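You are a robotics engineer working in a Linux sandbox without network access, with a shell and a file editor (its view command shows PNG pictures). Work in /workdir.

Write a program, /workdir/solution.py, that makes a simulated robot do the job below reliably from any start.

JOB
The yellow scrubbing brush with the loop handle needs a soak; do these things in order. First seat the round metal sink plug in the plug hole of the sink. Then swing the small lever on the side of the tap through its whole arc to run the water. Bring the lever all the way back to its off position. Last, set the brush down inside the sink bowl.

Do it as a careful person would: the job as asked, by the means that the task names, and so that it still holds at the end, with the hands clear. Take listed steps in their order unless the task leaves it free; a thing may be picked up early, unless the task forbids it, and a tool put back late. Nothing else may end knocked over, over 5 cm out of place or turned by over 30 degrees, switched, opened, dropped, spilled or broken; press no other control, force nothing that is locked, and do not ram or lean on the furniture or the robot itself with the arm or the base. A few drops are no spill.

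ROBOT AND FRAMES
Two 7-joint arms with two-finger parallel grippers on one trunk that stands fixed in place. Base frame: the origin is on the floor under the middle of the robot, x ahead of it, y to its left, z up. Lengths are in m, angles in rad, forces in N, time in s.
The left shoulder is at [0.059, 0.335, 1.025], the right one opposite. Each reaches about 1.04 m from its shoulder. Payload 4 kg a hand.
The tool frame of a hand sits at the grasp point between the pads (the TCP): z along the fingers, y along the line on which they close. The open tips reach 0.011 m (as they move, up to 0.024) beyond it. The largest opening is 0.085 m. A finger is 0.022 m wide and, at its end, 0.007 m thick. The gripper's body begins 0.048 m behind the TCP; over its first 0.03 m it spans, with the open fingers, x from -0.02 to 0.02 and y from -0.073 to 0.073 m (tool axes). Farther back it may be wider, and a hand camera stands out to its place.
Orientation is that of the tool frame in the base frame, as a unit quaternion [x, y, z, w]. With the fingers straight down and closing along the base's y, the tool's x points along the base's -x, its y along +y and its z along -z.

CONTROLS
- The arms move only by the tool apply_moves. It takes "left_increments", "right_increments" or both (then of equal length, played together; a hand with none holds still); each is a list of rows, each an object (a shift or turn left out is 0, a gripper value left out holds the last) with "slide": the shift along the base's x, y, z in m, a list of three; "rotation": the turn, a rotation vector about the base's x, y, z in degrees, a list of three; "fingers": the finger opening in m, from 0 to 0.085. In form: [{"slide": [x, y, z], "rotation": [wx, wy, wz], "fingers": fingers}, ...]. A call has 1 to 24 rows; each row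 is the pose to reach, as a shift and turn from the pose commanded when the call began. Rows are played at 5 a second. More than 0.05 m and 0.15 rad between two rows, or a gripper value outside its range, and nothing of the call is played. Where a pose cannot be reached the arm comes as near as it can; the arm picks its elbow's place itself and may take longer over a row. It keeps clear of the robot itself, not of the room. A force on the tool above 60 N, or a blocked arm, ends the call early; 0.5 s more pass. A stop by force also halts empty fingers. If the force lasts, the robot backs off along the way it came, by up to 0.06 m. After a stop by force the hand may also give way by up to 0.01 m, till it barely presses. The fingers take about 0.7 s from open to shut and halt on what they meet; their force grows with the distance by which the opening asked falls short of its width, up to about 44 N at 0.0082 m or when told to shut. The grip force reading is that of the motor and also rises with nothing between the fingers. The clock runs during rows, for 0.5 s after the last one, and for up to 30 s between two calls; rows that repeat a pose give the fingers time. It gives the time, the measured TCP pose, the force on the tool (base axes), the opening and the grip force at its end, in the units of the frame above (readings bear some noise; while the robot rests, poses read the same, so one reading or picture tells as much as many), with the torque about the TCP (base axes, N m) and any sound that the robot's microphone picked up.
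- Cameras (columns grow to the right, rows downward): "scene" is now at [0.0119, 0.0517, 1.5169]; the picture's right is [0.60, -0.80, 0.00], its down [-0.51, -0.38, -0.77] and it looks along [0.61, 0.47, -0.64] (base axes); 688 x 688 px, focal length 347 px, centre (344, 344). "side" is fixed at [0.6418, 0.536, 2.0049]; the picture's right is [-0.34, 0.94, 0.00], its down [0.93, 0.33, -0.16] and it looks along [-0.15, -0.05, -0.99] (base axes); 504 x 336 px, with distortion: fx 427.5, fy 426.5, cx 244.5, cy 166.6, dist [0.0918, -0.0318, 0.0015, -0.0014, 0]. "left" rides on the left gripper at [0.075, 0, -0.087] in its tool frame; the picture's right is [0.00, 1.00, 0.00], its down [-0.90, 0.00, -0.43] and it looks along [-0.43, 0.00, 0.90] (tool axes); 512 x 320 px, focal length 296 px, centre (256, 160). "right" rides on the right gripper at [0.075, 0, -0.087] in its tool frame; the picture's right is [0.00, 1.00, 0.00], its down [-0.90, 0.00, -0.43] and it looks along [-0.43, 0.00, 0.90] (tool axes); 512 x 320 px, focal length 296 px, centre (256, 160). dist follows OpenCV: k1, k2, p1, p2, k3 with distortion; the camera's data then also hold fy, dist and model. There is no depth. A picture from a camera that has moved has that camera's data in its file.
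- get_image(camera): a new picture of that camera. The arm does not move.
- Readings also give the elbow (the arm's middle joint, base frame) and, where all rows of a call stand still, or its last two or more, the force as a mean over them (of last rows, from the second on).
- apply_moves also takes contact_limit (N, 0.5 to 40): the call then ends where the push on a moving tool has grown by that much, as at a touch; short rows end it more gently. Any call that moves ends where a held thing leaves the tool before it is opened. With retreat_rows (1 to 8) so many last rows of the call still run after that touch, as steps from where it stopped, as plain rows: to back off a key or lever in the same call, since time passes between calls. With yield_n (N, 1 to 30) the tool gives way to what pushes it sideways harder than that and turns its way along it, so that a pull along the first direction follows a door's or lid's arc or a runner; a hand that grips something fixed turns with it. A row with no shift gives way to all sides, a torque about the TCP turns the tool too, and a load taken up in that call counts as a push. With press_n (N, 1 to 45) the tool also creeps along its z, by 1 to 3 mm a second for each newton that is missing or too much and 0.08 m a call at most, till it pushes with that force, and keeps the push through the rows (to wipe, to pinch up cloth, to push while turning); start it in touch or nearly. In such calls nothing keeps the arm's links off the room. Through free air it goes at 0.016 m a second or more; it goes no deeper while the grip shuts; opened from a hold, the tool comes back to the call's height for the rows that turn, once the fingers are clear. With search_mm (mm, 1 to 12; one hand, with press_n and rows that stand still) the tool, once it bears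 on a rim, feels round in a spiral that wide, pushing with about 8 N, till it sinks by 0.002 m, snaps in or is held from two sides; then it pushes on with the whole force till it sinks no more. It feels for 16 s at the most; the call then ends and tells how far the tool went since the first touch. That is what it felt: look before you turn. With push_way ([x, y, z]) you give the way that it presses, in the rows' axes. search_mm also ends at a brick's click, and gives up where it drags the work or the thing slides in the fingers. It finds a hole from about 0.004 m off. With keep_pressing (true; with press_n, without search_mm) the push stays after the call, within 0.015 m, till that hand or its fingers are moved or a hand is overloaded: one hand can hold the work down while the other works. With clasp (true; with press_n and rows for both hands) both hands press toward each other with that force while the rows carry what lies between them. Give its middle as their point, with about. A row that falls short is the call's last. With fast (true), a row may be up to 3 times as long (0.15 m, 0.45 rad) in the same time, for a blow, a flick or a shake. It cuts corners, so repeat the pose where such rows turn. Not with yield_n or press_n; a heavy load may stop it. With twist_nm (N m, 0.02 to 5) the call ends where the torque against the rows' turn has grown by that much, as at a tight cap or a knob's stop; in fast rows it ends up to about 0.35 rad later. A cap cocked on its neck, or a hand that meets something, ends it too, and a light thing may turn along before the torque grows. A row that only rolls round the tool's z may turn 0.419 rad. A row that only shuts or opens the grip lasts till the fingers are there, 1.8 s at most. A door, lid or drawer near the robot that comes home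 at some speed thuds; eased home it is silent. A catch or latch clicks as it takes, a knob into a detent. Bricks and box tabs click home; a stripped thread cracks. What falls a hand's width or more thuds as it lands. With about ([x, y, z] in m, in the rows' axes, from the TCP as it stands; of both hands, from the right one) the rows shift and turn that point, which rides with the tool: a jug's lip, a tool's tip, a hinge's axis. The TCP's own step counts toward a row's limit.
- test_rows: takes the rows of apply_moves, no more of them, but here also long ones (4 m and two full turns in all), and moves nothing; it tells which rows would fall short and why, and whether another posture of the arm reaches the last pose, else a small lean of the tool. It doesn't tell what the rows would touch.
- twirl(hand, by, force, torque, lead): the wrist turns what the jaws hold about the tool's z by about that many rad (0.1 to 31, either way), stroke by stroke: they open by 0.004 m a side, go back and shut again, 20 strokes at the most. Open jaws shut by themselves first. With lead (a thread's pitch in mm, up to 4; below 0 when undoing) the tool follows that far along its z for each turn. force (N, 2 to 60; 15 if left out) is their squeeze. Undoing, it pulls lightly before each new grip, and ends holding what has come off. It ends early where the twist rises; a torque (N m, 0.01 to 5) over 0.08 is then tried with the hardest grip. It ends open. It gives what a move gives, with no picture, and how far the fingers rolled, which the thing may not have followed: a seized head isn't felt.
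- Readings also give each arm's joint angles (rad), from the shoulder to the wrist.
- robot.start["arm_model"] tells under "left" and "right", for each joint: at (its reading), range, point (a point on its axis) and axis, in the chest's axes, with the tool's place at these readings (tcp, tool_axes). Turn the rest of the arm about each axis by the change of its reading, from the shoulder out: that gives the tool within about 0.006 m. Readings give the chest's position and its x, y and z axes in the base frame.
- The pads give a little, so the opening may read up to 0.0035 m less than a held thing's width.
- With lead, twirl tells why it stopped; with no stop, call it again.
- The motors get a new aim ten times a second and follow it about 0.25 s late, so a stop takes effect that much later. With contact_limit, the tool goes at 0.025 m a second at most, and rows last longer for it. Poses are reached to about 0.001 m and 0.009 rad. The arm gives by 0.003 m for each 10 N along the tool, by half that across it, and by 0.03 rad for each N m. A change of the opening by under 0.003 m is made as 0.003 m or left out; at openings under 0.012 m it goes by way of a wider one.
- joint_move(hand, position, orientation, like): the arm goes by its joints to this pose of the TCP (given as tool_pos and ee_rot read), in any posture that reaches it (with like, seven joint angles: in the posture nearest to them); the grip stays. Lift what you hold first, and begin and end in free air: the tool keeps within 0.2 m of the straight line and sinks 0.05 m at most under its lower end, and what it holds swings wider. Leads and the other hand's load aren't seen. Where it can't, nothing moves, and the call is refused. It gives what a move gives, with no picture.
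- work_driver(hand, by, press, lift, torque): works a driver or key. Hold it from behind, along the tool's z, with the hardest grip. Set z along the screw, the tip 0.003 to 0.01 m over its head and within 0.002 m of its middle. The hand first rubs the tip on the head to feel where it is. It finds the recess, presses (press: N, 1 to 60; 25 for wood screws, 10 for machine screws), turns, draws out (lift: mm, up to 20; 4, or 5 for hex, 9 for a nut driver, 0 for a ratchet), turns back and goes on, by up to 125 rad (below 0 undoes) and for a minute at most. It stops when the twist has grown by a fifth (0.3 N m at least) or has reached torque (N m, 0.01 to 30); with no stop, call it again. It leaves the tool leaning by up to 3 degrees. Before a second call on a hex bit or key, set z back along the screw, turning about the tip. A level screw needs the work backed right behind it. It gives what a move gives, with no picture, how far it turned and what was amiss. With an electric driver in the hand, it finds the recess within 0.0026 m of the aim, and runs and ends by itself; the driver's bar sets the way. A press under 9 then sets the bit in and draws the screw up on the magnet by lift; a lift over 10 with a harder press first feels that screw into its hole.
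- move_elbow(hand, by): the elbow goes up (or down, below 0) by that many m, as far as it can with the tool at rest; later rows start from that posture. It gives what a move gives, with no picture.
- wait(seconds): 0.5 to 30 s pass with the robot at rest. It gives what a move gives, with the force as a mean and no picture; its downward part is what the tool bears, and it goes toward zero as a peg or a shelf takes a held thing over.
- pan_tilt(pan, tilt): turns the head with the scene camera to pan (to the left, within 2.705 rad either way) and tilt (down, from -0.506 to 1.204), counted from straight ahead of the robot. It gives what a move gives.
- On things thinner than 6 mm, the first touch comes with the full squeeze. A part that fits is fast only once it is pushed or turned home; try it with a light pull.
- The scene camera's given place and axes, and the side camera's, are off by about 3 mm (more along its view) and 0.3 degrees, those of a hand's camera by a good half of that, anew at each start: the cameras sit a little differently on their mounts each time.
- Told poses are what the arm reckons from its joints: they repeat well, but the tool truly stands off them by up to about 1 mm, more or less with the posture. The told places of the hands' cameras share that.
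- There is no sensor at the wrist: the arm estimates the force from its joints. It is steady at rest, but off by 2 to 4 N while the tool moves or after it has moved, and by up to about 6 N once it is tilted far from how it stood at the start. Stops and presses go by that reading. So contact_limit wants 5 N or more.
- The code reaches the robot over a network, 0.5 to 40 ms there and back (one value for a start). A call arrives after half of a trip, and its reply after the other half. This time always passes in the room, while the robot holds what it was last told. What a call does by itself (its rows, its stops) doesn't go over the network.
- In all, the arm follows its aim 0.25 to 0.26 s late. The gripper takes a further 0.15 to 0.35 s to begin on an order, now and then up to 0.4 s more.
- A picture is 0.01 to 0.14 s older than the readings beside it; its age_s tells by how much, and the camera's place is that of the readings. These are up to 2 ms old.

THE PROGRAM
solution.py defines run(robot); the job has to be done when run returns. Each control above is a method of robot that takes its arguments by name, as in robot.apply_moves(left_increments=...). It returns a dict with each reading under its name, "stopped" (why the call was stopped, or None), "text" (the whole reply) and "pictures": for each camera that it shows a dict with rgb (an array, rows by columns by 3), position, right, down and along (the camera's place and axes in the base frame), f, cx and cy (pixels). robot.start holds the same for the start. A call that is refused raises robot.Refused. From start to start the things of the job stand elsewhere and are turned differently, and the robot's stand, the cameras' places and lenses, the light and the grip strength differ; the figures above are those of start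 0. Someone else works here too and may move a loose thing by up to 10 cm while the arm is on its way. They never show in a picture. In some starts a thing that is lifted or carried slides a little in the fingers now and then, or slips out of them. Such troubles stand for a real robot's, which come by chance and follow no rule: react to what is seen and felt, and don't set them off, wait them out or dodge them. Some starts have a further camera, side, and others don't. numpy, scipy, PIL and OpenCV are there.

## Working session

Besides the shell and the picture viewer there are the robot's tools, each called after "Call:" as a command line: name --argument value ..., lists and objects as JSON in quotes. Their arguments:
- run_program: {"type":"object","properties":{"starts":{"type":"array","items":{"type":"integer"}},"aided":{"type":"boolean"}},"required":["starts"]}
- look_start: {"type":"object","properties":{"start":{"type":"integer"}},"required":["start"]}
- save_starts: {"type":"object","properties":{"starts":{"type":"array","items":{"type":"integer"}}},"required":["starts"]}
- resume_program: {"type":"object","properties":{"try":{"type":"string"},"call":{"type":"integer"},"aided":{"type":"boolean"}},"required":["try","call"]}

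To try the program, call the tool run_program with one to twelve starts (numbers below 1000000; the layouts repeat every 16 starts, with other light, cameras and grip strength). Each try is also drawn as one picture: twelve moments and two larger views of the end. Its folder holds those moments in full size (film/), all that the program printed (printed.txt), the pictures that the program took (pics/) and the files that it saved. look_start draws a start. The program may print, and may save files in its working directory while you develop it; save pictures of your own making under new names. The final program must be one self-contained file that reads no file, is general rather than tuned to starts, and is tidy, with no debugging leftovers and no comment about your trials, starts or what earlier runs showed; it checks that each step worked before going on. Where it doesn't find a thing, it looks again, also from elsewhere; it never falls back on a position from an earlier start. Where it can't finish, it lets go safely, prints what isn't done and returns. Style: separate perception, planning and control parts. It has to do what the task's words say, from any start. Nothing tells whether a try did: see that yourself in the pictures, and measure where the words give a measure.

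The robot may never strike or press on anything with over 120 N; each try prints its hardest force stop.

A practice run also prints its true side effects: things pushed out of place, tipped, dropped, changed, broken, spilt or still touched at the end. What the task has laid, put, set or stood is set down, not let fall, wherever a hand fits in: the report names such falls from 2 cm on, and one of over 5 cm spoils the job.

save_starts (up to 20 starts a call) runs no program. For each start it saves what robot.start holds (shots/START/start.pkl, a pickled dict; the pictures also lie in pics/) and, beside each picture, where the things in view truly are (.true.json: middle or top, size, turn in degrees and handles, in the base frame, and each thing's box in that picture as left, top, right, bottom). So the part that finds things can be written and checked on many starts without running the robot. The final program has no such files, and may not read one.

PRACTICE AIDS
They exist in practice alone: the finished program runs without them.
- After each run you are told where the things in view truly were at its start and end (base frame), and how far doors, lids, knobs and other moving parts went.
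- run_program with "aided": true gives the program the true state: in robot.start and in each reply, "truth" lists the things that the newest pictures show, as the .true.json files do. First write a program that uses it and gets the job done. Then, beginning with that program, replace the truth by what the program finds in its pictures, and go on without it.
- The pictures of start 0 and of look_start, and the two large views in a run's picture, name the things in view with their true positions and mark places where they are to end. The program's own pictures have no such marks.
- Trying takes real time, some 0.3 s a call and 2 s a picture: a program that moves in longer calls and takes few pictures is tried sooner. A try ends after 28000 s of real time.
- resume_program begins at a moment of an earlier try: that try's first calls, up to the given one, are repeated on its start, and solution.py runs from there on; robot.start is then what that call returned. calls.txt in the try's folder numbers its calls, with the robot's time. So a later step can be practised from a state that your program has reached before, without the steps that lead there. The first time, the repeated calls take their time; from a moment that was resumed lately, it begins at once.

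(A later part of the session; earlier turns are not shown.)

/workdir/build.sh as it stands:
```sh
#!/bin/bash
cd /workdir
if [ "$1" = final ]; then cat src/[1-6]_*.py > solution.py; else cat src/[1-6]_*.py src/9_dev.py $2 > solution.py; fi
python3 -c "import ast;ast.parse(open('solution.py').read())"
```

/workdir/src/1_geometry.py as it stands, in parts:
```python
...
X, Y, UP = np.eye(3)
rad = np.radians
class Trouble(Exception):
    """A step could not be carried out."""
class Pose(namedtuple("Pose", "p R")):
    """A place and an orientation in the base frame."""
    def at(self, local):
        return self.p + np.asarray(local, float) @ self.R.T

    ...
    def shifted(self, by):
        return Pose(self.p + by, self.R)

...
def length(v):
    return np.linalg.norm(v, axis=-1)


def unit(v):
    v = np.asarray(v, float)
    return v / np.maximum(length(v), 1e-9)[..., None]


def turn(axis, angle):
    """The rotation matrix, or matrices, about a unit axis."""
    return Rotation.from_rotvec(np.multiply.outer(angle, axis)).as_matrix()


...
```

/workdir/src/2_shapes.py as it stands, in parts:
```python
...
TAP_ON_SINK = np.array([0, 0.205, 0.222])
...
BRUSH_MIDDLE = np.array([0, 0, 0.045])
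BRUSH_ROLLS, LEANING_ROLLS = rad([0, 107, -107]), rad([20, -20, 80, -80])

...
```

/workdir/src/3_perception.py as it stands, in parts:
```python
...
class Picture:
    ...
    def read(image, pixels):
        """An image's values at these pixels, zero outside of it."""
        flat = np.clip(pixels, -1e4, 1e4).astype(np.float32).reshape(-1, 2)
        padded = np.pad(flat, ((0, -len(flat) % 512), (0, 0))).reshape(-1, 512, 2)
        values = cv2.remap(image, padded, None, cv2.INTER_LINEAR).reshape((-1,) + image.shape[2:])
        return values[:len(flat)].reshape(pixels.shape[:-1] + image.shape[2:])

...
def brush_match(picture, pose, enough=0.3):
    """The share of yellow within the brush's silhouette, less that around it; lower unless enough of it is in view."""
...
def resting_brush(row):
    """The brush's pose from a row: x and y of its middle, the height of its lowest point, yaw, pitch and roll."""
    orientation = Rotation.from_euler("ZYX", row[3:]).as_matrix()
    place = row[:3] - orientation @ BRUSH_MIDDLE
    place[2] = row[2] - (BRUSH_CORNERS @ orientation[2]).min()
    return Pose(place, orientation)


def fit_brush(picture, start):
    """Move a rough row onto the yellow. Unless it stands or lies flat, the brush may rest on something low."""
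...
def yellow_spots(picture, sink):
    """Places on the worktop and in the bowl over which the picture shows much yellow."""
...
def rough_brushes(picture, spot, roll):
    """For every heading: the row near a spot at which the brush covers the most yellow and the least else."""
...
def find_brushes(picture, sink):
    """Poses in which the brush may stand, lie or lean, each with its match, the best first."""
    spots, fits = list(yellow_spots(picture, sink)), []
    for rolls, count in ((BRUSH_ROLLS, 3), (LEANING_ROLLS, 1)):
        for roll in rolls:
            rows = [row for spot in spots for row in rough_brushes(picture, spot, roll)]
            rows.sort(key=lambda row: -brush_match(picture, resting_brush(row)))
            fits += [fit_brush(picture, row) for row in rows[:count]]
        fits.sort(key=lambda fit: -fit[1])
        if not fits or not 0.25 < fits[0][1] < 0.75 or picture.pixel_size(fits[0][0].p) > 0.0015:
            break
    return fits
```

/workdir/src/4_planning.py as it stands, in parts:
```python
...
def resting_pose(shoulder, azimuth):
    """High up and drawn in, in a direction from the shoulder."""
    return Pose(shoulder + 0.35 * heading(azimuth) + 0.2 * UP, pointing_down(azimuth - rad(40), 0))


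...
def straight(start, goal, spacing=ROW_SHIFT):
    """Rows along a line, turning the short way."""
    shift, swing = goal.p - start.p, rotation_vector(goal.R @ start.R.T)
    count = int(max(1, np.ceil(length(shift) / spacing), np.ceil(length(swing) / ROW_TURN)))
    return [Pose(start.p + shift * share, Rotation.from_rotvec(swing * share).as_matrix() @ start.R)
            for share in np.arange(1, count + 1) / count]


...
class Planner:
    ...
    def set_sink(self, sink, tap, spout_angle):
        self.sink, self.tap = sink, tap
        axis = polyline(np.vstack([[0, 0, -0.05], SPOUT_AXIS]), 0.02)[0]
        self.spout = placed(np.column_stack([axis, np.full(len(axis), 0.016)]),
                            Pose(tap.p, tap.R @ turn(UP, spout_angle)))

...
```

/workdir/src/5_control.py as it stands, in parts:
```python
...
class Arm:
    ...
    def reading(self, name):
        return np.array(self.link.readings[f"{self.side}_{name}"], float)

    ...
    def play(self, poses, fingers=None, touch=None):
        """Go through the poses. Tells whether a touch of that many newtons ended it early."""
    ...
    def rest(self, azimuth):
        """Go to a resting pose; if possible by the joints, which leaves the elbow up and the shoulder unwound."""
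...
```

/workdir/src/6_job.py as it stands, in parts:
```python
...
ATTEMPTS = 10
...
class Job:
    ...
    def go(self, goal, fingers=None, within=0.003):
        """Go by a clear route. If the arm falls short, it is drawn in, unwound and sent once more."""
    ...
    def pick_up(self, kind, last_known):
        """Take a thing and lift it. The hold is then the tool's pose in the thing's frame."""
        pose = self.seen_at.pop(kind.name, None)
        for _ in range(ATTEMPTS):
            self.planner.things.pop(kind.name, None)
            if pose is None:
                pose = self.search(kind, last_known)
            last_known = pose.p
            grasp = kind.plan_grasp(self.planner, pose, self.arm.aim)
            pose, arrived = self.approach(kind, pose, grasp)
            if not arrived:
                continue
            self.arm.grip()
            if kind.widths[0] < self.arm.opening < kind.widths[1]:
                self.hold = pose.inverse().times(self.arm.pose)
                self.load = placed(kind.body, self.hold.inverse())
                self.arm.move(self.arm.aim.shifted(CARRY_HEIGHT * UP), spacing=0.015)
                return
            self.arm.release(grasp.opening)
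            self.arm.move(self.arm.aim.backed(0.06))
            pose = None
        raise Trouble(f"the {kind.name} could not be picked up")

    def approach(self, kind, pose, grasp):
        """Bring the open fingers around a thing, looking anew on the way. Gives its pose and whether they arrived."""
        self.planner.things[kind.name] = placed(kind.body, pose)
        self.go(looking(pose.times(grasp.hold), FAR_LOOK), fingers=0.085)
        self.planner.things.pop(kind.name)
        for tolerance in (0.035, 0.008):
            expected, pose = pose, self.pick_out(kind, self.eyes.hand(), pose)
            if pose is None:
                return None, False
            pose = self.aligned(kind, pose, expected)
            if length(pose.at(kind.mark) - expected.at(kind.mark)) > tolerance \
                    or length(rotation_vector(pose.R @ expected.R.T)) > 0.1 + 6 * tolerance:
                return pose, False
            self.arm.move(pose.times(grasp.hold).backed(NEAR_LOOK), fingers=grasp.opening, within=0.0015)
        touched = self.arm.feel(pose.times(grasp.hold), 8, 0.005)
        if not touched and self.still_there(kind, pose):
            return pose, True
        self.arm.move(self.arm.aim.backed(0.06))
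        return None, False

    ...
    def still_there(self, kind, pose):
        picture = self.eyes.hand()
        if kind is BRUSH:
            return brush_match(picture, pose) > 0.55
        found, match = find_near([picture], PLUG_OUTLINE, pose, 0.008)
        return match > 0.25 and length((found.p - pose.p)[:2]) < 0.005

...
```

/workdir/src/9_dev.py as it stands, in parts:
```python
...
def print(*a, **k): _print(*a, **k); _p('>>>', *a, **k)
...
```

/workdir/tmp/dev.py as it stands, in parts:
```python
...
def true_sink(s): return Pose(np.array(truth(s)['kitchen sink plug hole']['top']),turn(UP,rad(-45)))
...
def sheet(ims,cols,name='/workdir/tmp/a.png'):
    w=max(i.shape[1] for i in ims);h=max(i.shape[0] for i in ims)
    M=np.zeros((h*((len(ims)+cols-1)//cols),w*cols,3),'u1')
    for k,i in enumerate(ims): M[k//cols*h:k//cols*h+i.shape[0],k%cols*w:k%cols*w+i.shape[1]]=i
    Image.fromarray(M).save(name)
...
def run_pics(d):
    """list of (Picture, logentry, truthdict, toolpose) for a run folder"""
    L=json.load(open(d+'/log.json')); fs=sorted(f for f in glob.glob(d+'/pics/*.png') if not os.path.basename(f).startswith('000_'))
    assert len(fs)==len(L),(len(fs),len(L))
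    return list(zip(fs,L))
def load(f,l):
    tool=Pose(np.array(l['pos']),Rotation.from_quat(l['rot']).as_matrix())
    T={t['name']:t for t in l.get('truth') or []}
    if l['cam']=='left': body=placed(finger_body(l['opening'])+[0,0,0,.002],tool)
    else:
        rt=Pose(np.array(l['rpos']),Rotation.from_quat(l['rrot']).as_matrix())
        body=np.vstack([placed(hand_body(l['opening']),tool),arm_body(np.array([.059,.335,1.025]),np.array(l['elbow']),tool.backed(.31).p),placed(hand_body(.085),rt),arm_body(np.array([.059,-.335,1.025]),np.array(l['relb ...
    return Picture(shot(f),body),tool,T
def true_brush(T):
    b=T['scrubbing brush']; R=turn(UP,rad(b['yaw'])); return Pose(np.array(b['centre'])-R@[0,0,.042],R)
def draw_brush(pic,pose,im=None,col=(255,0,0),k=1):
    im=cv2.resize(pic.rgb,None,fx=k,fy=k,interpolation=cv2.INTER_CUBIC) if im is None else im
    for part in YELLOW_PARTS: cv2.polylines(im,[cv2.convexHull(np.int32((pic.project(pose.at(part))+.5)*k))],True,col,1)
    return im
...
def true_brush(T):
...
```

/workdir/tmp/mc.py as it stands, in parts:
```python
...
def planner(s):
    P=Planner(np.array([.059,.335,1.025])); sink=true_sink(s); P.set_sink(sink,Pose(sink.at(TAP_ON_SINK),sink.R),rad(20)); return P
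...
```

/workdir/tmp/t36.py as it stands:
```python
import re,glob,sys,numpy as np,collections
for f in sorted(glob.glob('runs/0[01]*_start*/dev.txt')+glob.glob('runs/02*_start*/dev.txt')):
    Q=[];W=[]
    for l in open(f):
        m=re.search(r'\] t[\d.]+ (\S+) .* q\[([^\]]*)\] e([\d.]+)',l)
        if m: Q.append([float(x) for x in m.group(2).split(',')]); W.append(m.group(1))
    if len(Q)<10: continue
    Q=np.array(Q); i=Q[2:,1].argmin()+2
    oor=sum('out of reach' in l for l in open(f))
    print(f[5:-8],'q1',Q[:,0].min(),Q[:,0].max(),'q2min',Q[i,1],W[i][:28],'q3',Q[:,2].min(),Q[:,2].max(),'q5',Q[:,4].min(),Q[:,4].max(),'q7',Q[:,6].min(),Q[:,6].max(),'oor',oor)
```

```bash
cd /workdir; python3 tmp/t36.py | tail -4; head -3 runs/023_start214/dev.txt | cut -c1-330; cat tmp/v.sh; n=$(grep -n "at 1 degrees" runs/023_start202/dev.txt | cut -d: -f1); tail -n +$n runs/023_start202/dev.txt | sed -E 's/ F\[[^]]*\]//; s/ e1\.[0-9]+//' | cut -c1-190 | head -130
```

```text
023_start202 q1 -1.6 0.5 q2min 0.1 travel<go<measure_sink q3 -0.9 0.5 q5 -0.2 1.2 q7 -2.8 -0.1 oor 0
023_start207 q1 -1.5 0.4 q2min 0.1 travel<go<measure_sink q3 -0.6 1.0 q5 -0.6 1.3 q7 -2.9 -1.1 oor 0
023_start214 q1 -1.6 0.1 q2min 0.1 travel<go<measure_sink q3 -0.9 0.5 q5 -0.2 1.2 q7 -2.9 0.7 oor 0
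023_start215 q1 -1.7 0.1 q2min 0.0 travel<go<carry q3 -1.0 0.3 q5 -0.2 1.2 q7 -2.9 0.6 oor 0
  [1] t3.1 survey<_run_code [0.3172, 0.3321, 1.2216] F[-0.1, -0.4, 0.0] op0.0853 q[-1.2, -0.2, -0.9, 1.4, -0.1, 1.9, -2.9] e1.4389  
  [2] t6.4 survey<_run_code [0.0546, 0.682, 1.2244] F[1.2, 0.3, -0.1] op0.0853 q[-1.6, 0.1, 0.1, 1.2, -0.0, 1.9, -2.4] e1.442  
  [4] pic 1 scene survey<_run_code
#!/bin/bash
# v.sh dir from to : compact view of dev.txt
sed -n "${2:-1},${3:-1000}p" /workdir/runs/$1/dev.txt | sed -E 's/ q\[[^]]*\] e[0-9.]+//; s/STOP stopped in row ([0-9]+) \(left hand\): the force on the tool changed.*/TOUCH r\1/; s/, / /g; s/ypr\[0.0 0.0 0.0\]//; s/ +/ /g' | cut -c1-${4:-260}
>>> The lever is against its stop at 1 degrees.
  [89] t127.4 travel<go<approach [0.6442, 0.076, 1.1119] op0.0852 q[0.5, 0.7, -0.4, 0.9, 0.8, 1.5, -1.4]  
  [91] pic 18 left approach<pick_up<place_brush
    find_brushes others [0.95, 0.8, 0.41, 0.41]    = find_brushes [0.6927, 0.1023, 0.9134] ypr[-147.1, 0.0, 0.0] m=0.95 ERR [-1.3, 0.3, 3.4] yaw -147.0 tilt 0 (0.9s)
  [92] t130.7 approach<pick_up [0.6655, 0.0844, 1.0388] op0.0605 q[0.4, 0.7, -0.4, 1.0, 0.8, 1.3, -1.5]  
  [94] pic 19 left approach<pick_up<place_brush
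    find_brushes others [0.96, 0.8, 0.41, 0.4]    = find_brushes [0.6934, 0.1025, 0.9134] ypr[-147.1, 0.0, 0.0] m=0.96 ERR [-0.6, 0.5, 3.4] yaw -147.0 tilt 0 (0.9s)
  [95] t133.3 approach<pick_up [0.6669, 0.0841, 1.0387] op0.0605 q[0.4, 0.7, -0.4, 1.0, 0.8, 1.3, -1.5]  
  [96] t136.2 feel<approach<pick_up [0.6913, 0.1006, 0.9921] op0.0605 q[0.4, 0.8, -0.4, 1.1, 0.8, 1.2, -1.5]  
  [98] pic 20 left still_there<approach<pick_up
  [99] t138.6 grip<pick_up<place_brush [0.691, 0.1001, 0.9926] op0.026 q[0.4, 0.8, -0.4, 1.1, 0.8, 1.2, -1.5]  
  [100] t139.9 pick_up [0.6904, 0.0999, 1.0428] op0.026 q[0.4, 0.7, -0.4, 1.0, 0.8, 1.3, -1.4]  
  [101] t141.9 travel<go<carry [0.5579, 0.2498, 1.0417] op0.0 q[0.1, 0.3, -0.4, 1.7, 0.7, 1.0, -1.4] STOP stopped in row 7 (left hand): the held thing left the tool; the commanded pose is no
>>> Trying the brush again; over the worktop, it slipped out of the fingers.
  [102] t143.0 place_brush [0.5447, 0.2412, 1.0671] op0.0 q[0.1, 0.2, -0.4, 1.7, 0.7, 1.1, -1.4]  
  [103] t147.2 travel<go<search [0.4948, 0.3587, 1.1079] op0.0848 q[-0.3, 0.2, -0.1, 1.4, -0.2, 1.4, -1.8]  
  [105] pic 21 left search<pick_up<place_brush
    find_brushes others [0.95, 0.85, 0.56, 0.56]    = find_brushes [0.6239, 0.2065, 0.9134] ypr[-176.4, 0.0, 0.0] m=0.95 ERR [-2.1, 2.5, 3.4] yaw -175.0 tilt 0 (0.8s)
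  [106] t153.8 travel<go<approach [0.6127, 0.2062, 1.1203] op0.0848 q[-0.0, 0.5, -0.5, 1.1, 0.3, 1.4, -0.5]  
  [108] pic 22 left approach<pick_up<place_brush
    find_brushes others [0.82, 0.82, 0.43, 0.42]    = find_brushes [0.6273, 0.2054, 0.9134] ypr[-175.7, 0.0, 0.0] m=0.96 ERR [1.3, 1.4, 3.4] yaw -175.0 tilt 0 (1.0s)
  [109] t157.2 approach<pick_up [0.61, 0.2041, 1.0455] op0.0601 q[-0.0, 0.5, -0.5, 1.3, 0.4, 1.2, -0.6]  
  [111] pic 23 left approach<pick_up<place_brush
    find_brushes others [0.83, 0.83, 0.44, 0.43]    = find_brushes [0.6279, 0.2052, 0.9134] ypr[-175.7, 0.0, 0.0] m=0.97 ERR [1.9, 1.2, 3.4] yaw -175.0 tilt 0 (0.9s)
  [112] t159.8 approach<pick_up [0.6114, 0.2037, 1.046] op0.0601 q[-0.0, 0.5, -0.5, 1.3, 0.4, 1.2, -0.6]  
  [113] t162.7 feel<approach<pick_up [0.6259, 0.2052, 0.9928] op0.0601 q[-0.0, 0.5, -0.5, 1.4, 0.4, 1.0, -0.6]  
  [115] pic 24 left still_there<approach<pick_up
  [116] t165.3 grip<pick_up<place_brush [0.626, 0.2052, 0.9926] op0.0256 q[-0.0, 0.5, -0.5, 1.4, 0.4, 1.0, -0.6]  
  [117] t166.6 pick_up [0.6262, 0.2046, 1.0423] op0.0256 q[-0.0, 0.5, -0.5, 1.3, 0.4, 1.2, -0.6]  
  [118] t168.3 travel<go<carry [0.5241, 0.3079, 1.0431] op0.0 q[-0.3, 0.2, -0.5, 1.7, 0.2, 1.0, -0.3] STOP stopped in row 5 (left hand): the held thing left the tool; the commanded pose is n
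>>> Trying the brush again; over the worktop, it slipped out of the fingers.
  [119] t169.2 place_brush [0.516, 0.3075, 1.0719] op0.0 q[-0.3, 0.2, -0.5, 1.6, 0.2, 1.1, -0.3]  
  [120] t170.2 travel<go<search [0.5359, 0.3083, 1.1447] op0.0632 q[-0.3, 0.2, -0.5, 1.3, 0.2, 1.3, -0.2]  
  [122] pic 25 left search<pick_up<place_brush
    find_brushes others [0.78, 0.77, 0.37, 0.37]    = find_brushes [0.5481, 0.2817, 0.9134] ypr[172.9, 0.0, 0.0] m=0.79 ERR [6.1, 2.7, -10.6] yaw 174.0 tilt 16 (0.8s)
  [123] t173.2 travel<go<approach [0.5556, 0.2809, 1.1196] op0.0852 q[-0.2, 0.4, -0.5, 1.2, 0.2, 1.5, -0.1]  
  [125] pic 26 left approach<pick_up<place_brush
    find_brushes others [0.86, 0.82, 0.41, 0.41]    = find_brushes [0.5468, 0.2836, 0.9134] ypr[174.3, 0.0, 0.0] m=0.86 ERR [4.8, 4.6, -10.6] yaw 174.0 tilt 16 (0.9s)
  [126] t176.5 approach<pick_up [0.5379, 0.2848, 1.0479] op0.0601 q[-0.3, 0.4, -0.5, 1.5, 0.2, 1.2, -0.2]  
  [128] pic 27 left approach<pick_up<place_brush
    find_brushes others [0.77, 0.73, 0.38, 0.36]    = find_brushes [0.5541, 0.2799, 0.9134] ypr[-3.6, 0.0, 0.0] m=0.77 ERR [12.1, 0.9, -10.6] yaw 174.0 tilt 16 (0.7s)
  [129] t179.4 travel<go<approach [0.5614, 0.2786, 1.1197] op0.0852 q[-0.2, 0.4, -0.5, 1.2, 0.2, 1.5, -0.2]  
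  [131] pic 28 left approach<pick_up<place_brush
    find_brushes others [0.86, 0.82, 0.42, 0.42]    = find_brushes [0.5467, 0.2834, 0.9134] ypr[174.3, 0.0, 0.0] m=0.86 ERR [4.7, 4.4, -10.6] yaw 174.0 tilt 16 (0.8s)
  [132] t182.1 approach<pick_up [0.5383, 0.284, 1.0479] op0.0601 q[-0.3, 0.4, -0.5, 1.5, 0.2, 1.2, -0.2]  
  [134] pic 29 left approach<pick_up<place_brush
    find_brushes others [0.77, 0.74, 0.38, 0.38]    = find_brushes [0.5541, 0.28, 0.9134] ypr[-3.6, 0.0, 0.0] m=0.78 ERR [12.1, 1.0, -10.6] yaw 174.0 tilt 16 (0.9s)
  [135] t185.0 travel<go<approach [0.5617, 0.2802, 1.1202] op0.0852 q[-0.2, 0.4, -0.5, 1.2, 0.2, 1.5, -0.2]  
  [137] pic 30 left approach<pick_up<place_brush
    find_brushes others [0.86, 0.82, 0.42, 0.42]    = find_brushes [0.5468, 0.2832, 0.9134] ypr[174.3, 0.0, 0.0] m=0.86 ERR [4.8, 4.2, -10.6] yaw 174.0 tilt 16 (0.9s)
  [138] t187.7 approach<pick_up [0.5382, 0.2835, 1.0471] op0.0601 q[-0.3, 0.4, -0.5, 1.5, 0.2, 1.2, -0.2]  
  [140] pic 31 left approach<pick_up<place_brush
    find_brushes others [0.77, 0.73, 0.38, 0.38]    = find_brushes [0.5537, 0.2802, 0.9134] ypr[-3.6, 0.0, 0.0] m=0.77 ERR [11.7, 1.2, -10.6] yaw 174.0 tilt 16 (0.8s)
  [141] t190.3 approach<pick_up [0.5452, 0.2803, 1.0476] op0.0601 q[-0.2, 0.4, -0.5, 1.4, 0.2, 1.2, -0.2]  
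  [142] t193.2 feel<approach<pick_up [0.5525, 0.2798, 0.992] op0.0601 q[-0.2, 0.4, -0.5, 1.5, 0.3, 1.1, -0.3]  
  [144] pic 32 left still_there<approach<pick_up
  [145] t195.1 approach<pick_up [0.5439, 0.2811, 1.0521] op0.0601 q[-0.2, 0.4, -0.5, 1.4, 0.2, 1.2, -0.2]  
  [146] t196.4 travel<go<search [0.5657, 0.2794, 1.1443] op0.0852 q[-0.2, 0.3, -0.5, 1.2, 0.2, 1.4, -0.3]  
  [148] pic 33 left search<pick_up<place_brush
    find_brushes others [0.82, 0.82, 0.39, 0.39]    = find_brushes [0.547, 0.2825, 0.9134] ypr[173.6, 0.0, 0.0] m=0.86 ERR [5.0, 3.5, -10.6] yaw 174.0 tilt 16 (0.9s)
  [149] t199.3 travel<go<approach [0.5543, 0.2819, 1.1203] op0.0852 q[-0.2, 0.4, -0.5, 1.2, 0.2, 1.5, -0.1]  
  [151] pic 34 left approach<pick_up<place_brush
    find_brushes others [0.85, 0.82, 0.41, 0.41]    = find_brushes [0.5468, 0.2835, 0.9134] ypr[175.0, 0.0, 0.0] m=0.85 ERR [4.8, 4.5, -10.6] yaw 174.0 tilt 16 (0.9s)
  [152] t202.7 approach<pick_up [0.5383, 0.2841, 1.0474] op0.0601 q[-0.3, 0.4, -0.5, 1.5, 0.2, 1.2, -0.2]  
  [154] pic 35 left approach<pick_up<place_brush
    find_brushes others [0.77, 0.73, 0.38, 0.36]    = find_brushes [0.5542, 0.2796, 0.9134] ypr[-3.6, 0.0, 0.0] m=0.77 ERR [12.2, 0.6, -10.6] yaw 174.0 tilt 16 (0.8s)
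  [155] t205.4 travel<go<approach [0.5619, 0.2792, 1.1198] op0.0852 q[-0.2, 0.4, -0.5, 1.2, 0.2, 1.5, -0.2]  
  [157] pic 36 left approach<pick_up<place_brush
    find_brushes others [0.85, 0.82, 0.42, 0.42]    = find_brushes [0.5461, 0.2831, 0.9134] ypr[173.6, 0.0, 0.0] m=0.86 ERR [4.1, 4.1, -10.6] yaw 174.0 tilt 16 (1.0s)
  [158] t208.8 approach<pick_up [0.5376, 0.284, 1.0473] op0.0601 q[-0.3, 0.4, -0.5, 1.5, 0.2, 1.2, -0.2]  
  [160] pic 37 left approach<pick_up<place_brush
    find_brushes others [0.77, 0.74, 0.38, 0.38]    = find_brushes [0.5529, 0.2803, 0.9134] ypr[-3.6, 0.0, 0.0] m=0.77 ERR [10.9, 1.3, -10.6] yaw 174.0 tilt 16 (0.8s)
  [161] t211.4 approach<pick_up [0.5446, 0.2808, 1.0473] op0.0601 q[-0.2, 0.4, -0.5, 1.4, 0.2, 1.2, -0.2]  
  [162] t214.3 feel<approach<pick_up [0.5523, 0.2804, 0.9925] op0.0601 q[-0.2, 0.4, -0.5, 1.5, 0.3, 1.1, -0.3]  
  [164] pic 38 left still_there<approach<pick_up
  [165] t216.2 approach<pick_up [0.5433, 0.2802, 1.0526] op0.0601 q[-0.2, 0.4, -0.5, 1.4, 0.2, 1.2, -0.2]  
  [166] t217.4 travel<go<search [0.5666, 0.279, 1.145] op0.0852 q[-0.2, 0.3, -0.5, 1.2, 0.2, 1.4, -0.3]  
  [168] pic 39 left search<pick_up<place_brush
    find_brushes others [0.83, 0.82, 0.39, 0.37]    = find_brushes [0.5463, 0.2829, 0.9134] ypr[173.6, 0.0, 0.0] m=0.86 ERR [4.3, 3.9, -10.6] yaw 174.0 tilt 16 (0.9s)
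  [169] t220.3 travel<go<approach [0.5536, 0.2814, 1.1198] op0.0852 q[-0.2, 0.4, -0.5, 1.2, 0.2, 1.5, -0.1]  
  [171] pic 40 left approach<pick_up<place_brush
    find_brushes others [0.85, 0.82, 0.41, 0.41]    = find_brushes [0.5473, 0.2842, 0.9134] ypr[175.0, 0.0, 0.0] m=0.85 ERR [5.3, 5.2, -10.6] yaw 174.0 tilt 16 (0.8s)
  [172] t223.1 approach<pick_up [0.5383, 0.2849, 1.0474] op0.0601 q[-0.3, 0.4, -0.5, 1.5, 0.2, 1.2, -0.2]  
  [174] pic 41 left approach<pick_up<place_brush
    find_brushes others [0.77, 0.72, 0.38, 0.35]    = find_brushes [0.5528, 0.2792, 0.9134] ypr[-3.6, 0.0, 0.0] m=0.77 ERR [10.8, 0.2, -10.6] yaw 174.0 tilt 16 (0.8s)
  [175] t225.6 approach<pick_up [0.5447, 0.279, 1.0474] op0.0601 q[-0.2, 0.4, -0.5, 1.4, 0.2, 1.2, -0.2]  
  [176] t228.5 feel<approach<pick_up [0.5524, 0.2789, 0.9923] op0.0601 q[-0.2, 0.4, -0.5, 1.6, 0.3, 1.1, -0.3]  
  [178] pic 42 left still_there<approach<pick_up
  [179] t231.0 grip<pick_up<place_brush [0.5525, 0.279, 0.9931] op0.0268 q[-0.2, 0.4, -0.5, 1.6, 0.3, 1.1, -0.3]  
  [180] t232.3 pick_up [0.5519, 0.2793, 1.0431] op0.0268 q[-0.2, 0.4, -0.5, 1.4, 0.2, 1.2, -0.2]  
  [181] t233.4 travel<go<carry [0.5243, 0.3065, 1.0426] op0.0268 q[-0.3, 0.3, -0.5, 1.5, 0.2, 1.2, -0.1]  
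  [182] t238.5 travel<go<carry [0.2769, 0.7481, 0.8623] op0.0264 q[-1.0, 0.5, 0.1, 1.8, 0.1, 0.7, -0.6]  
  [183] t242.2 feel<set_down<put_brush [0.2767, 0.7484, 0.8231] op0.026 q[-1.0, 0.6, 0.1, 1.9, 0.1, 0.6, -0.6] STOP stopped in row 16 (left hand): the force on the tool changed by as much as
  [184] t243.3 nudge<press_down<set_down<put_brush [0.2768, 0.7504, 0.8203] op0.026 q[-1.0, 0.6, 0.1, 1.9, 0.1, 0.6, -0.6]  
  [185] t244.2 nudge<press_down<set_down<put_brush [0.2767, 0.7504, 0.8181] op0.026 q[-1.0, 0.6, 0.1, 1.9, 0.1, 0.6, -0.6]  
  [186] t245.1 nudge<press_down<set_down<put_brush [0.2767, 0.7499, 0.8162] op0.0256 q[-1.0, 0.6, 0.1, 1.9, 0.1, 0.6, -0.6]  
  [187] t246.0 nudge<press_down<set_down<put_brush [0.2766, 0.7495, 0.814] op0.0256 q[-1.0, 0.6, 0.1, 1.9, 0.1, 0.5, -0.6]  
  [188] t246.9 nudge<press_down<set_down<put_brush [0.277, 0.7498, 0.8117] op0.0256 q[-1.0, 0.6, 0.1, 1.9, 0.1, 0.5, -0.6]  
  [189] t247.8 nudge<press_down<set_down<put_brush [0.2771, 0.7491, 0.8098] op0.0256 q[-1.0, 0.6, 0.1, 1.9, 0.1, 0.5, -0.6]  
  [190] t248.7 nudge<press_down<set_down<put_brush [0.2767, 0.7498, 0.8079] op0.0256 q[-1.0, 0.6, 0.1, 1.9, 0.1, 0.5, -0.6]  
  [191] t249.6 nudge<press_down<set_down<put_brush [0.2769, 0.7495, 0.8057] op0.0256 q[-1.0, 0.6, 0.1, 1.9, 0.1, 0.5, -0.6]  
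  [192] t250.5 nudge<press_down<set_down<put_brush [0.2768, 0.7495, 0.8051] op0.0256 q[-1.0, 0.6, 0.1, 1.9, 0.1, 0.5, -0.6]  
  [193] t251.2 nudge<press_down<set_down<put_brush [0.2767, 0.7479, 0.8054] op0.0256 q[-1.0, 0.6, 0.1, 1.9, 0.1, 0.5, -0.6]  
  [194] t252.5 release<set_down<put_brush [0.2768, 0.7479, 0.8043] op0.0556 q[-1.0, 0.6, 0.1, 1.9, 0.1, 0.5, -0.6]  
  [195] t253.6 set_down<put_brush [0.277, 0.7396, 0.8641] op0.0556 q[-1.0, 0.5, 0.1, 1.9, 0.1, 0.7, -0.6]  
  [197] pic 43 left put_brush<place_brush
    find_brushes others [0.97, 0.81, 0.45, 0.44]    = find_brushes [0.2755, 0.7314, 0.7434] ypr[-90.0, 0.0, 0.0] m=0.97 ERR [-1.5, 1.4, 3.4] yaw -90.0 tilt 0 (0.9s)
>>> The brush rests in the bowl.
>>> The job is done.
  [198] t259.0 travel<go<step_aside [0.2277, 0.7218, 1.2243] op0.0852 q[-1.0, 0.2, 0.2, 1.0, -0.0, 1.8, -1.0]  
  [199] t262.5 travel<go<step_aside [0.1054, 0.6761, 1.2248] op0.0852 q[-1.0, 0.1, 0.5, 1.2, -0.1, 1.9, -2.4]  
```

View /workdir/runs/023_start202/film.png

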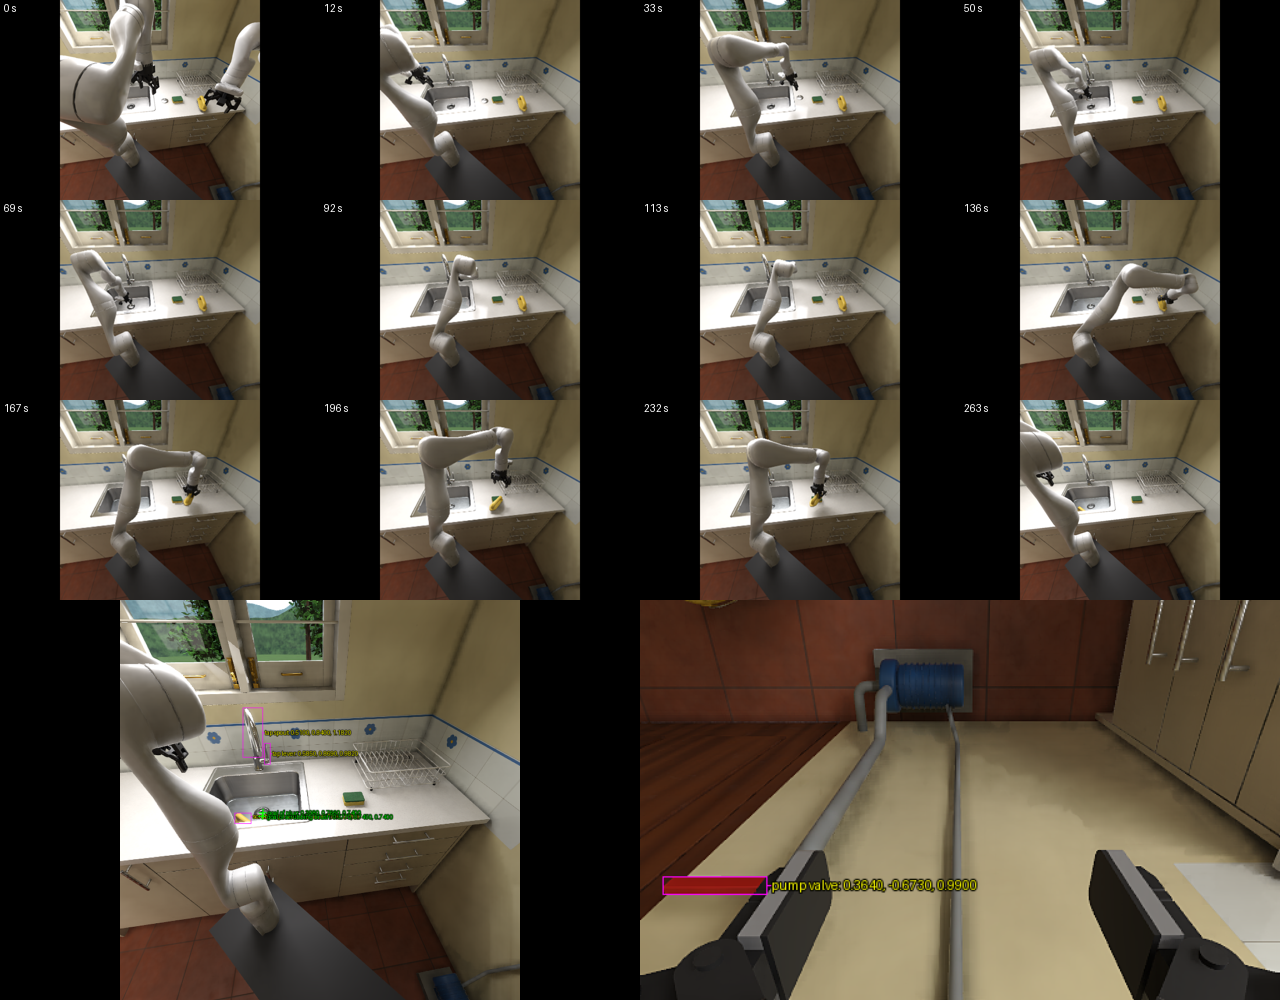

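```bash
cd /workdir; cat > tmp/t37.py <<'E'
exec(open('/workdir/tmp/dev.py').read())
from multiprocessing import Pool
items=[]
for d in sorted(glob.glob('runs/009_*')+glob.glob('runs/01[01235679]_*')+glob.glob('runs/02[3-9]_*')):
    try: L=run_pics(d)
    except Exception: continue
    for f,l in L:
        T={t['name']:t for t in l.get('truth') or []}
        if l['cam']=='left' and 'scrubbing brush' in T and ('place_brush' in l['who'] or 'put_brush' in l['who']) and 'still_there' not in l['who'] and T['scrubbing brush'].get('handles'):
            items.append((d,f,l))
def job(it):
    d,f,l=it; p,tool,T=load(f,l); b=T['scrubbing brush']; S=true_sink(int(d.split('start')[1]))
    t=time.process_time(); fits=find_brushes(p,S); t=time.process_time()-t
    if not fits: return f,b['tilt'],None,0,0,t
    pose,m=fits[0]
    e=length(pose.at([0,0,.042])-b['centre'])*1000; tilt=np.degrees(np.arccos(pose.R[2,2]))
    return f,b['tilt'],e,tilt,m,t
with Pool(2) as P: R=P.map(job,items)
pickle.dump(R,open(sys.argv[1],'wb'))
for name,sel in (('standing',lambda t:t<3),('lying',lambda t:abs(t-107)<3),('other',lambda t:t>=3 and abs(t-107)>=3)):
    r=[x for x in R if sel(x[1]) and x[2] is not None and x[4]>.55]
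    e=np.array([x[2] for x in r]); dt=np.array([abs(x[3]-x[1]) for x in r])
    print(name,len(r),'of',sum(sel(x[1]) for x in R),'err med/90/max',np.round(np.percentile(e,[50,90,100]),1),'tilt err',np.round(np.percentile(dt,[50,90,100]),1),'m 10/50',np.round(np.percentile([x[4] for x in r],[10,50]),2),'t',round(np.mean([x[5] for x in r]),2))
    for x in r:
        if name=='other' or x[2]>8 or abs(x[3]-x[1])>6: print('   ',x[0][5:],x[1],round(x[2],1),round(x[3]),round(x[4],2))
E
time python3 tmp/t37.py tmp/b_old.pkl
```

```text
standing 120 of 123 err med/90/max [ 2.2  4.3 11.4] tilt err [nan nan nan] m 10/50 [0.87 0.96] t 0.95/workdir/tmp/t37.py:16: RuntimeWarning: invalid value encountered in arccos
  e=length(pose.at([0,0,.042])-b['centre'])*1000; tilt=np.degrees(np.arccos(pose.R[2,2]))
/workdir/tmp/t37.py:16: RuntimeWarning: invalid value encountered in arccos
  e=length(pose.at([0,0,.042])-b['centre'])*1000; tilt=np.degrees(np.arccos(pose.R[2,2]))
Traceback (most recent call last):
  File "/workdir/tmp/t37.py", line 25, in <module>
    if name=='other' or x[2]>8 or abs(x[3]-x[1])>6: print('   ',x[0][5:],x[1],round(x[2],1),round(x[3]),round(x[4],2))
                                                                                            ~~~~~^^^^^^
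ValueError: cannot convert float NaN to integer

real	2m9.342s
user	4m5.922s
sys	0m1.404s
```

```bash
cd /workdir && sed -i 's/np.arccos(pose.R\[2,2\])/np.arccos(np.clip(pose.R[2,2],-1,1))/' tmp/t37.py && cat > tmp/t38.py <<'E'
import pickle,sys,numpy as np
R=pickle.load(open(sys.argv[1],'rb'))
R=[(x[0],x[1],x[2],0 if x[3]!=x[3] else x[3],x[4],x[5]) for x in R]
for name,sel in (('standing',lambda t:t<3),('lying',lambda t:abs(t-107)<3),('other',lambda t:t>=3 and abs(t-107)>=3)):
    r=[x for x in R if sel(x[1]) and x[2] is not None and x[4]>.55]
    e=np.array([x[2] for x in r]); dt=np.array([abs(x[3]-x[1]) for x in r])
    print(name,len(r),'of',sum(sel(x[1]) for x in R),'err med/90/max',np.round(np.percentile(e,[50,90,100]),1),'tilt err',np.round(np.percentile(dt,[50,90,100]),1),'m 10/50',np.round(np.percentile([x[4] for x in r],[10,50]),2),'t',round(np.mean([x[5] for x in r]),2))
    for x in r:
        if name=='other' or x[2]>8 or abs(x[3]-x[1])>6: print('   ',x[0][5:].replace('/pics/',' ').replace('_left.png',''),'true',x[1],'err',round(x[2],1),'tilt',round(x[3]),'m',round(x[4],2))
E
sed -i '/^for name,sel/,$d' tmp/t37.py; python3 tmp/t38.py tmp/b_old.pkl
cat > tmp/t39.py <<'E'
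exec(open('/workdir/tmp/dev.py').read())
L=run_pics('runs/023_start202'); ims=[]
for i in (24,25,26,31):
    p,tool,T=load(*L[i]); fits=find_brushes(p,true_sink(202)); ims.append(draw_brush(p,fits[0][0]))
sheet(ims,2)
E
python3 tmp/t39.py
```

```text
standing 120 of 123 err med/90/max [ 2.2  4.3 11.4] tilt err [0. 0. 2.] m 10/50 [0.87 0.96] t 0.95
    023_start207 092 true 0 err 11.4 tilt 0 m 0.65
lying 50 of 57 err med/90/max [ 3.8  6.  44.4] tilt err [  0.   1. 106.] m 10/50 [0.71 0.78] t 1.39
    009_start12 114 true 107 err 16.3 tilt 107 m 0.71
    011_start9 127 true 106 err 44.4 tilt 0 m 0.72
    013_start11 095 true 106 err 17.0 tilt 107 m 0.84
    013_start11 100 true 106 err 17.0 tilt 107 m 0.83
other 30 of 31 err med/90/max [ 7.7 16.  17.9] tilt err [ 4.9 16.  16. ] m 10/50 [0.78 0.83] t 1.52
    009_start9 086 true 78 err 3.3 tilt 77 m 0.81
    009_start9 090 true 78 err 1.6 tilt 77 m 0.83
    009_start9 096 true 78 err 1.4 tilt 77 m 0.81
    009_start9 099 true 78 err 1.2 tilt 77 m 0.78
    011_start3 075 true 3 err 4.7 tilt 0 m 0.91
    011_start3 081 true 3 err 3.0 tilt 0 m 0.96
    011_start3 083 true 3 err 3.1 tilt 0 m 0.96
    011_start3 085 true 3 err 3.0 tilt 0 m 0.95
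    011_start6 074 true 102 err 1.8 tilt 107 m 0.89
    011_start6 077 true 102 err 17.6 tilt 107 m 0.74
    011_start6 080 true 102 err 0.8 tilt 107 m 0.85
    011_start6 082 true 102 err 1.2 tilt 107 m 0.84
    011_start6 089 true 102 err 2.0 tilt 100 m 0.74
    011_start6 092 true 102 err 1.7 tilt 107 m 0.79
    011_start6 094 true 102 err 1.4 tilt 107 m 0.84
    023_start202 145 true 16 err 15.7 tilt 0 m 0.76
    023_start202 148 true 16 err 16.0 tilt 0 m 0.83
    023_start202 152 true 16 err 16.3 tilt 17 m 0.79
    023_start202 155 true 16 err 15.2 tilt 0 m 0.83
    023_start202 158 true 16 err 9.6 tilt 21 m 0.78
    023_start202 162 true 16 err 15.2 tilt 0 m 0.83
    023_start202 165 true 16 err 10.0 tilt 21 m 0.79
    023_start202 174 true 16 err 15.6 tilt 0 m 0.84
    023_start202 177 true 16 err 15.8 tilt 0 m 0.82
    023_start202 180 true 16 err 10.3 tilt 21 m 0.79
    023_start202 183 true 16 err 15.0 tilt 0 m 0.83
    023_start202 187 true 16 err 5.7 tilt 17 m 0.8
    023_start202 195 true 16 err 15.0 tilt 0 m 0.83
    023_start202 199 true 16 err 15.5 tilt 0 m 0.83
    023_start202 202 true 16 err 17.9 tilt 17 m 0.79
```

View /workdir/tmp/a.png

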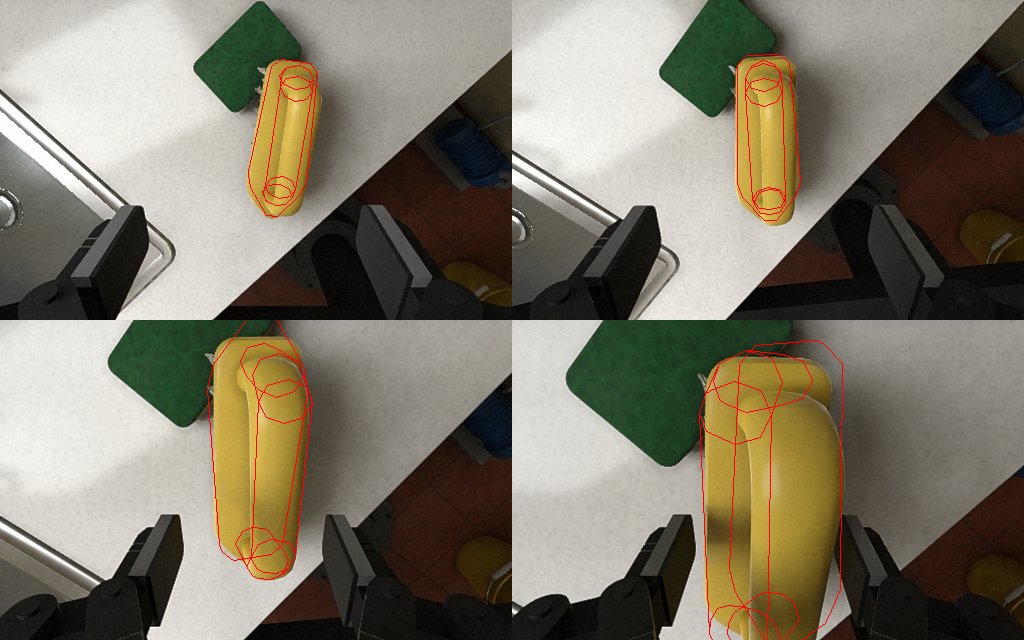

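```bash
cd /workdir && cat > tmp/t40.py <<'E'
exec(open('/workdir/tmp/dev.py').read())
S=true_sink(202); L=run_pics('runs/023_start202'); prev=None
for i in range(24,42):
    p,tool,T=load(*L[i]); b=T['scrubbing brush']; who=L[i][1]['who'].split('<')[0]
    if who=='still_there':
        print(i,'still_there',round(brush_match(p,prev),2),'flipped',round(brush_match(p,Pose(prev.p,prev.R@turn(UP,np.pi))),2)); continue
    fits=find_brushes(p,S); prev=fits[0][0]
    if i>28: continue
    spots=list(yellow_spots(p,S)); out=[]
    for roll in rad([0,1,20,-20]):
        rows=[r for s in spots for r in rough_brushes(p,s,roll)]; rows.sort(key=lambda r:-brush_match(p,resting_brush(r)))
        f=max((fit_brush(p,r) for r in rows[:2]),key=lambda f:f[1])
        out.append(f"{np.degrees(roll):.0f}: m{f[1]:.2f} grip err {length(f[0].at([-.009,0,.075])-b['handles'][0])*1000:.0f} tilt {np.degrees(np.arccos(min(1,f[0].R[2,2]))):.0f}")
    print(i,who,' | '.join(out))
# displaced brush at the last check
import itertools as it
V=[]
for d in sorted(glob.glob('runs/01[679]_*')+glob.glob('runs/023_*'))[:10]:
    for f,l in run_pics(d):
        if 'still_there' in l['who'] and 'place_brush' in l['who']+'place_brush' and 'scrubbing brush' in {t['name'] for t in l.get('truth') or []}:
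            p,tool,T=load(f,l); B=true_brush(T)
            if length(B.p-tool.p)>.1 or T['scrubbing brush']['tilt']>2: continue
            V.append([brush_match(p,B.shifted(B.R@o)) for o in ([0,0,0],[0,.008,0],[0,.015,0],[0,.025,0],[0,-.025,0],[.03,0,0],[-.03,0,0],[.06,0,0],[-.06,0,0])])
print('0, y8, y15, y25, y-25, x30, x-30, x60, x-60'); print(np.round(np.min(V,0),2)); print(np.round(np.max(V,0),2))
E
python3 tmp/t40.py
```

```text
24 search 0: m0.76 grip err 17 tilt 0 | 1: m0.84 grip err 3 tilt 18 | 20: m0.81 grip err 33 tilt 29 | -20: m0.83 grip err 13 tilt 17
25 approach 0: m0.83 grip err 22 tilt 0 | 1: m0.84 grip err 5 tilt 16 | 20: m0.82 grip err 28 tilt 17 | -20: m0.84 grip err 9 tilt 15
26 approach 0: m0.74 grip err 17 tilt 0 | 1: m0.79 grip err 8 tilt 17 | 20: m0.79 grip err 7 tilt 17 | -20: m0.78 grip err 28 tilt 19
27 approach 0: m0.83 grip err 22 tilt 0 | 1: m0.83 grip err 10 tilt 15 | 20: m0.81 grip err 28 tilt 17 | -20: m0.83 grip err 8 tilt 15
28 approach 0: m0.74 grip err 17 tilt 0 | 1: m0.77 grip err 26 tilt 18 | 20: m0.79 grip err 8 tilt 17 | -20: m0.77 grip err 28 tilt 19
31 still_there 0.79 flipped 0.66
37 still_there 0.89 flipped 0.68
41 still_there 0.85 flipped 0.77
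0, y8, y15, y25, y-25, x30, x-30, x60, x-60
[ 0.85  0.34  0.08 -0.1  -0.19  0.56  0.51  0.    0.  ]
[0.92 0.57 0.27 0.1  0.13 0.75 0.73 0.45 0.58]
```

```bash
cd /workdir && cp src/3_perception.py tmp/3_perception.bak && cp src/2_shapes.py tmp/2_shapes.bak && sed -i 's/rad(\[20, -20, 80, -80\])/rad([2, 20, -20, 80, -80])/' src/2_shapes.py && sed -i 's/not 0.25 < fits\[0\]\[1\] < 0.75/not 0.25 < fits[0][1] < 0.85/' src/3_perception.py && python3 tmp/t37.py tmp/b_new.pkl && python3 tmp/t38.py tmp/b_new.pkl
```

```text
standing 120 of 123 err med/90/max [ 2.2  4.3 11.4] tilt err [0. 0. 2.] m 10/50 [0.87 0.96] t 1.06
    023_start207 092 true 0 err 11.4 tilt 0 m 0.65
lying 50 of 57 err med/90/max [ 3.8  6.  44.4] tilt err [  0.   1. 106.] m 10/50 [0.71 0.78] t 2.69
    009_start12 114 true 107 err 16.3 tilt 107 m 0.71
    011_start9 127 true 106 err 44.4 tilt 0 m 0.72
    013_start11 095 true 106 err 17.0 tilt 107 m 0.84
    013_start11 100 true 106 err 17.0 tilt 107 m 0.83
other 30 of 31 err med/90/max [ 4.5 17.7 20.7] tilt err [ 1.6 16.  16. ] m 10/50 [0.78 0.83] t 2.71
    009_start9 086 true 78 err 3.3 tilt 77 m 0.81
    009_start9 090 true 78 err 1.6 tilt 77 m 0.83
    009_start9 096 true 78 err 1.4 tilt 77 m 0.81
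    009_start9 099 true 78 err 1.2 tilt 77 m 0.78
    011_start3 075 true 3 err 4.7 tilt 0 m 0.91
    011_start3 081 true 3 err 3.0 tilt 0 m 0.96
    011_start3 083 true 3 err 3.1 tilt 0 m 0.96
    011_start3 085 true 3 err 3.0 tilt 0 m 0.95
    011_start6 074 true 102 err 1.8 tilt 107 m 0.89
    011_start6 077 true 102 err 17.6 tilt 107 m 0.74
    011_start6 080 true 102 err 0.8 tilt 107 m 0.85
    011_start6 082 true 102 err 1.2 tilt 107 m 0.84
    011_start6 089 true 102 err 2.0 tilt 100 m 0.74
    011_start6 092 true 102 err 3.0 tilt 103 m 0.79
    011_start6 094 true 102 err 1.4 tilt 107 m 0.84
    023_start202 145 true 16 err 7.9 tilt 17 m 0.83
    023_start202 148 true 16 err 4.7 tilt 15 m 0.84
    023_start202 152 true 16 err 17.6 tilt 16 m 0.79
    023_start202 155 true 16 err 4.2 tilt 15 m 0.83
    023_start202 158 true 16 err 20.7 tilt 15 m 0.79
    023_start202 162 true 16 err 15.2 tilt 0 m 0.83
    023_start202 165 true 16 err 18.9 tilt 15 m 0.79
    023_start202 174 true 16 err 15.6 tilt 0 m 0.84
    023_start202 177 true 16 err 3.8 tilt 15 m 0.84
    023_start202 180 true 16 err 10.3 tilt 21 m 0.79
    023_start202 183 true 16 err 15.0 tilt 0 m 0.83
    023_start202 187 true 16 err 5.7 tilt 17 m 0.8
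    023_start202 195 true 16 err 15.0 tilt 0 m 0.83
    023_start202 199 true 16 err 7.5 tilt 17 m 0.83
    023_start202 202 true 16 err 17.9 tilt 17 m 0.79
```

```bash
cd /workdir && cp tmp/3_perception.bak src/3_perception.py && cp tmp/2_shapes.bak src/2_shapes.py && python3 - <<'E'
def sub(p,a,b):
    s=open(p).read(); assert s.count(a)==1,(p,a,s.count(a)); open(p,'w').write(s.replace(a,b))
p='src/6_job.py'
sub(p,'''        pose = self.seen_at.pop(kind.name, None)
        for _ in range(ATTEMPTS):''','''        pose = self.seen_at.pop(kind.name, None)
        for failures in range(ATTEMPTS):''')
sub(p,'self.approach(kind, pose, grasp)\n','self.approach(kind, pose, grasp, min(0.008 + 0.005 * failures, 0.025))\n')
sub(p,'''    def approach(self, kind, pose, grasp):
        """Bring the open fingers around a thing, looking anew on the way. Gives its pose and whether they arrived."""
''','''    def approach(self, kind, pose, grasp, agreement):
        """Bring the open fingers around a thing, looking from afar and from near; the two looks must agree.

        Gives the thing's pose and whether the fingers arrived.
        """
''')
sub(p,'for tolerance in (0.035, 0.008):','for tolerance in (0.035, agreement):')
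sub(p,'brush_match(picture, pose) > 0.55','brush_match(picture, pose) > 0.4')
E
cat > tmp/wind.py <<'E'

# ---- DEV experiment: leave the shoulder wound up, so that go() has to unwind it
_survey = Job.survey
def _wound_survey(self):
    self.other_arm.rest(rad(-5))
    a = self.arm; out = (a.aim.p - a.shoulder) * [1, 1, 0]; rows = []
    for share in np.arange(1, 8) / 9:
        sw = turn(UP, rad(60) * share); pl = a.shoulder + sw @ (out + share * (0.33 * unit(out) - out)); pl[2] = a.aim.p[2]
        rows += straight(rows[-1] if rows else a.aim, Pose(pl, sw @ a.aim.R))
    a.play(rows); a.aim = a.pose
    S = Pose(np.array([.398, .766, .74]), turn(UP, rad(-45)))
    self.planner.set_sink(S, Pose(S.at(TAP_ON_SINK), S.R), rad(20))
    self.go(resting_pose(a.shoulder, rad(100)))
    print('after wound go', a.reading('joint angles').round(2))
    raise Trouble('experiment over')
Job.survey = _wound_survey
E
./build.sh dev tmp/wind.py; awk 'length>120' src/[1-6]*.py
```

```text
(no output)
```

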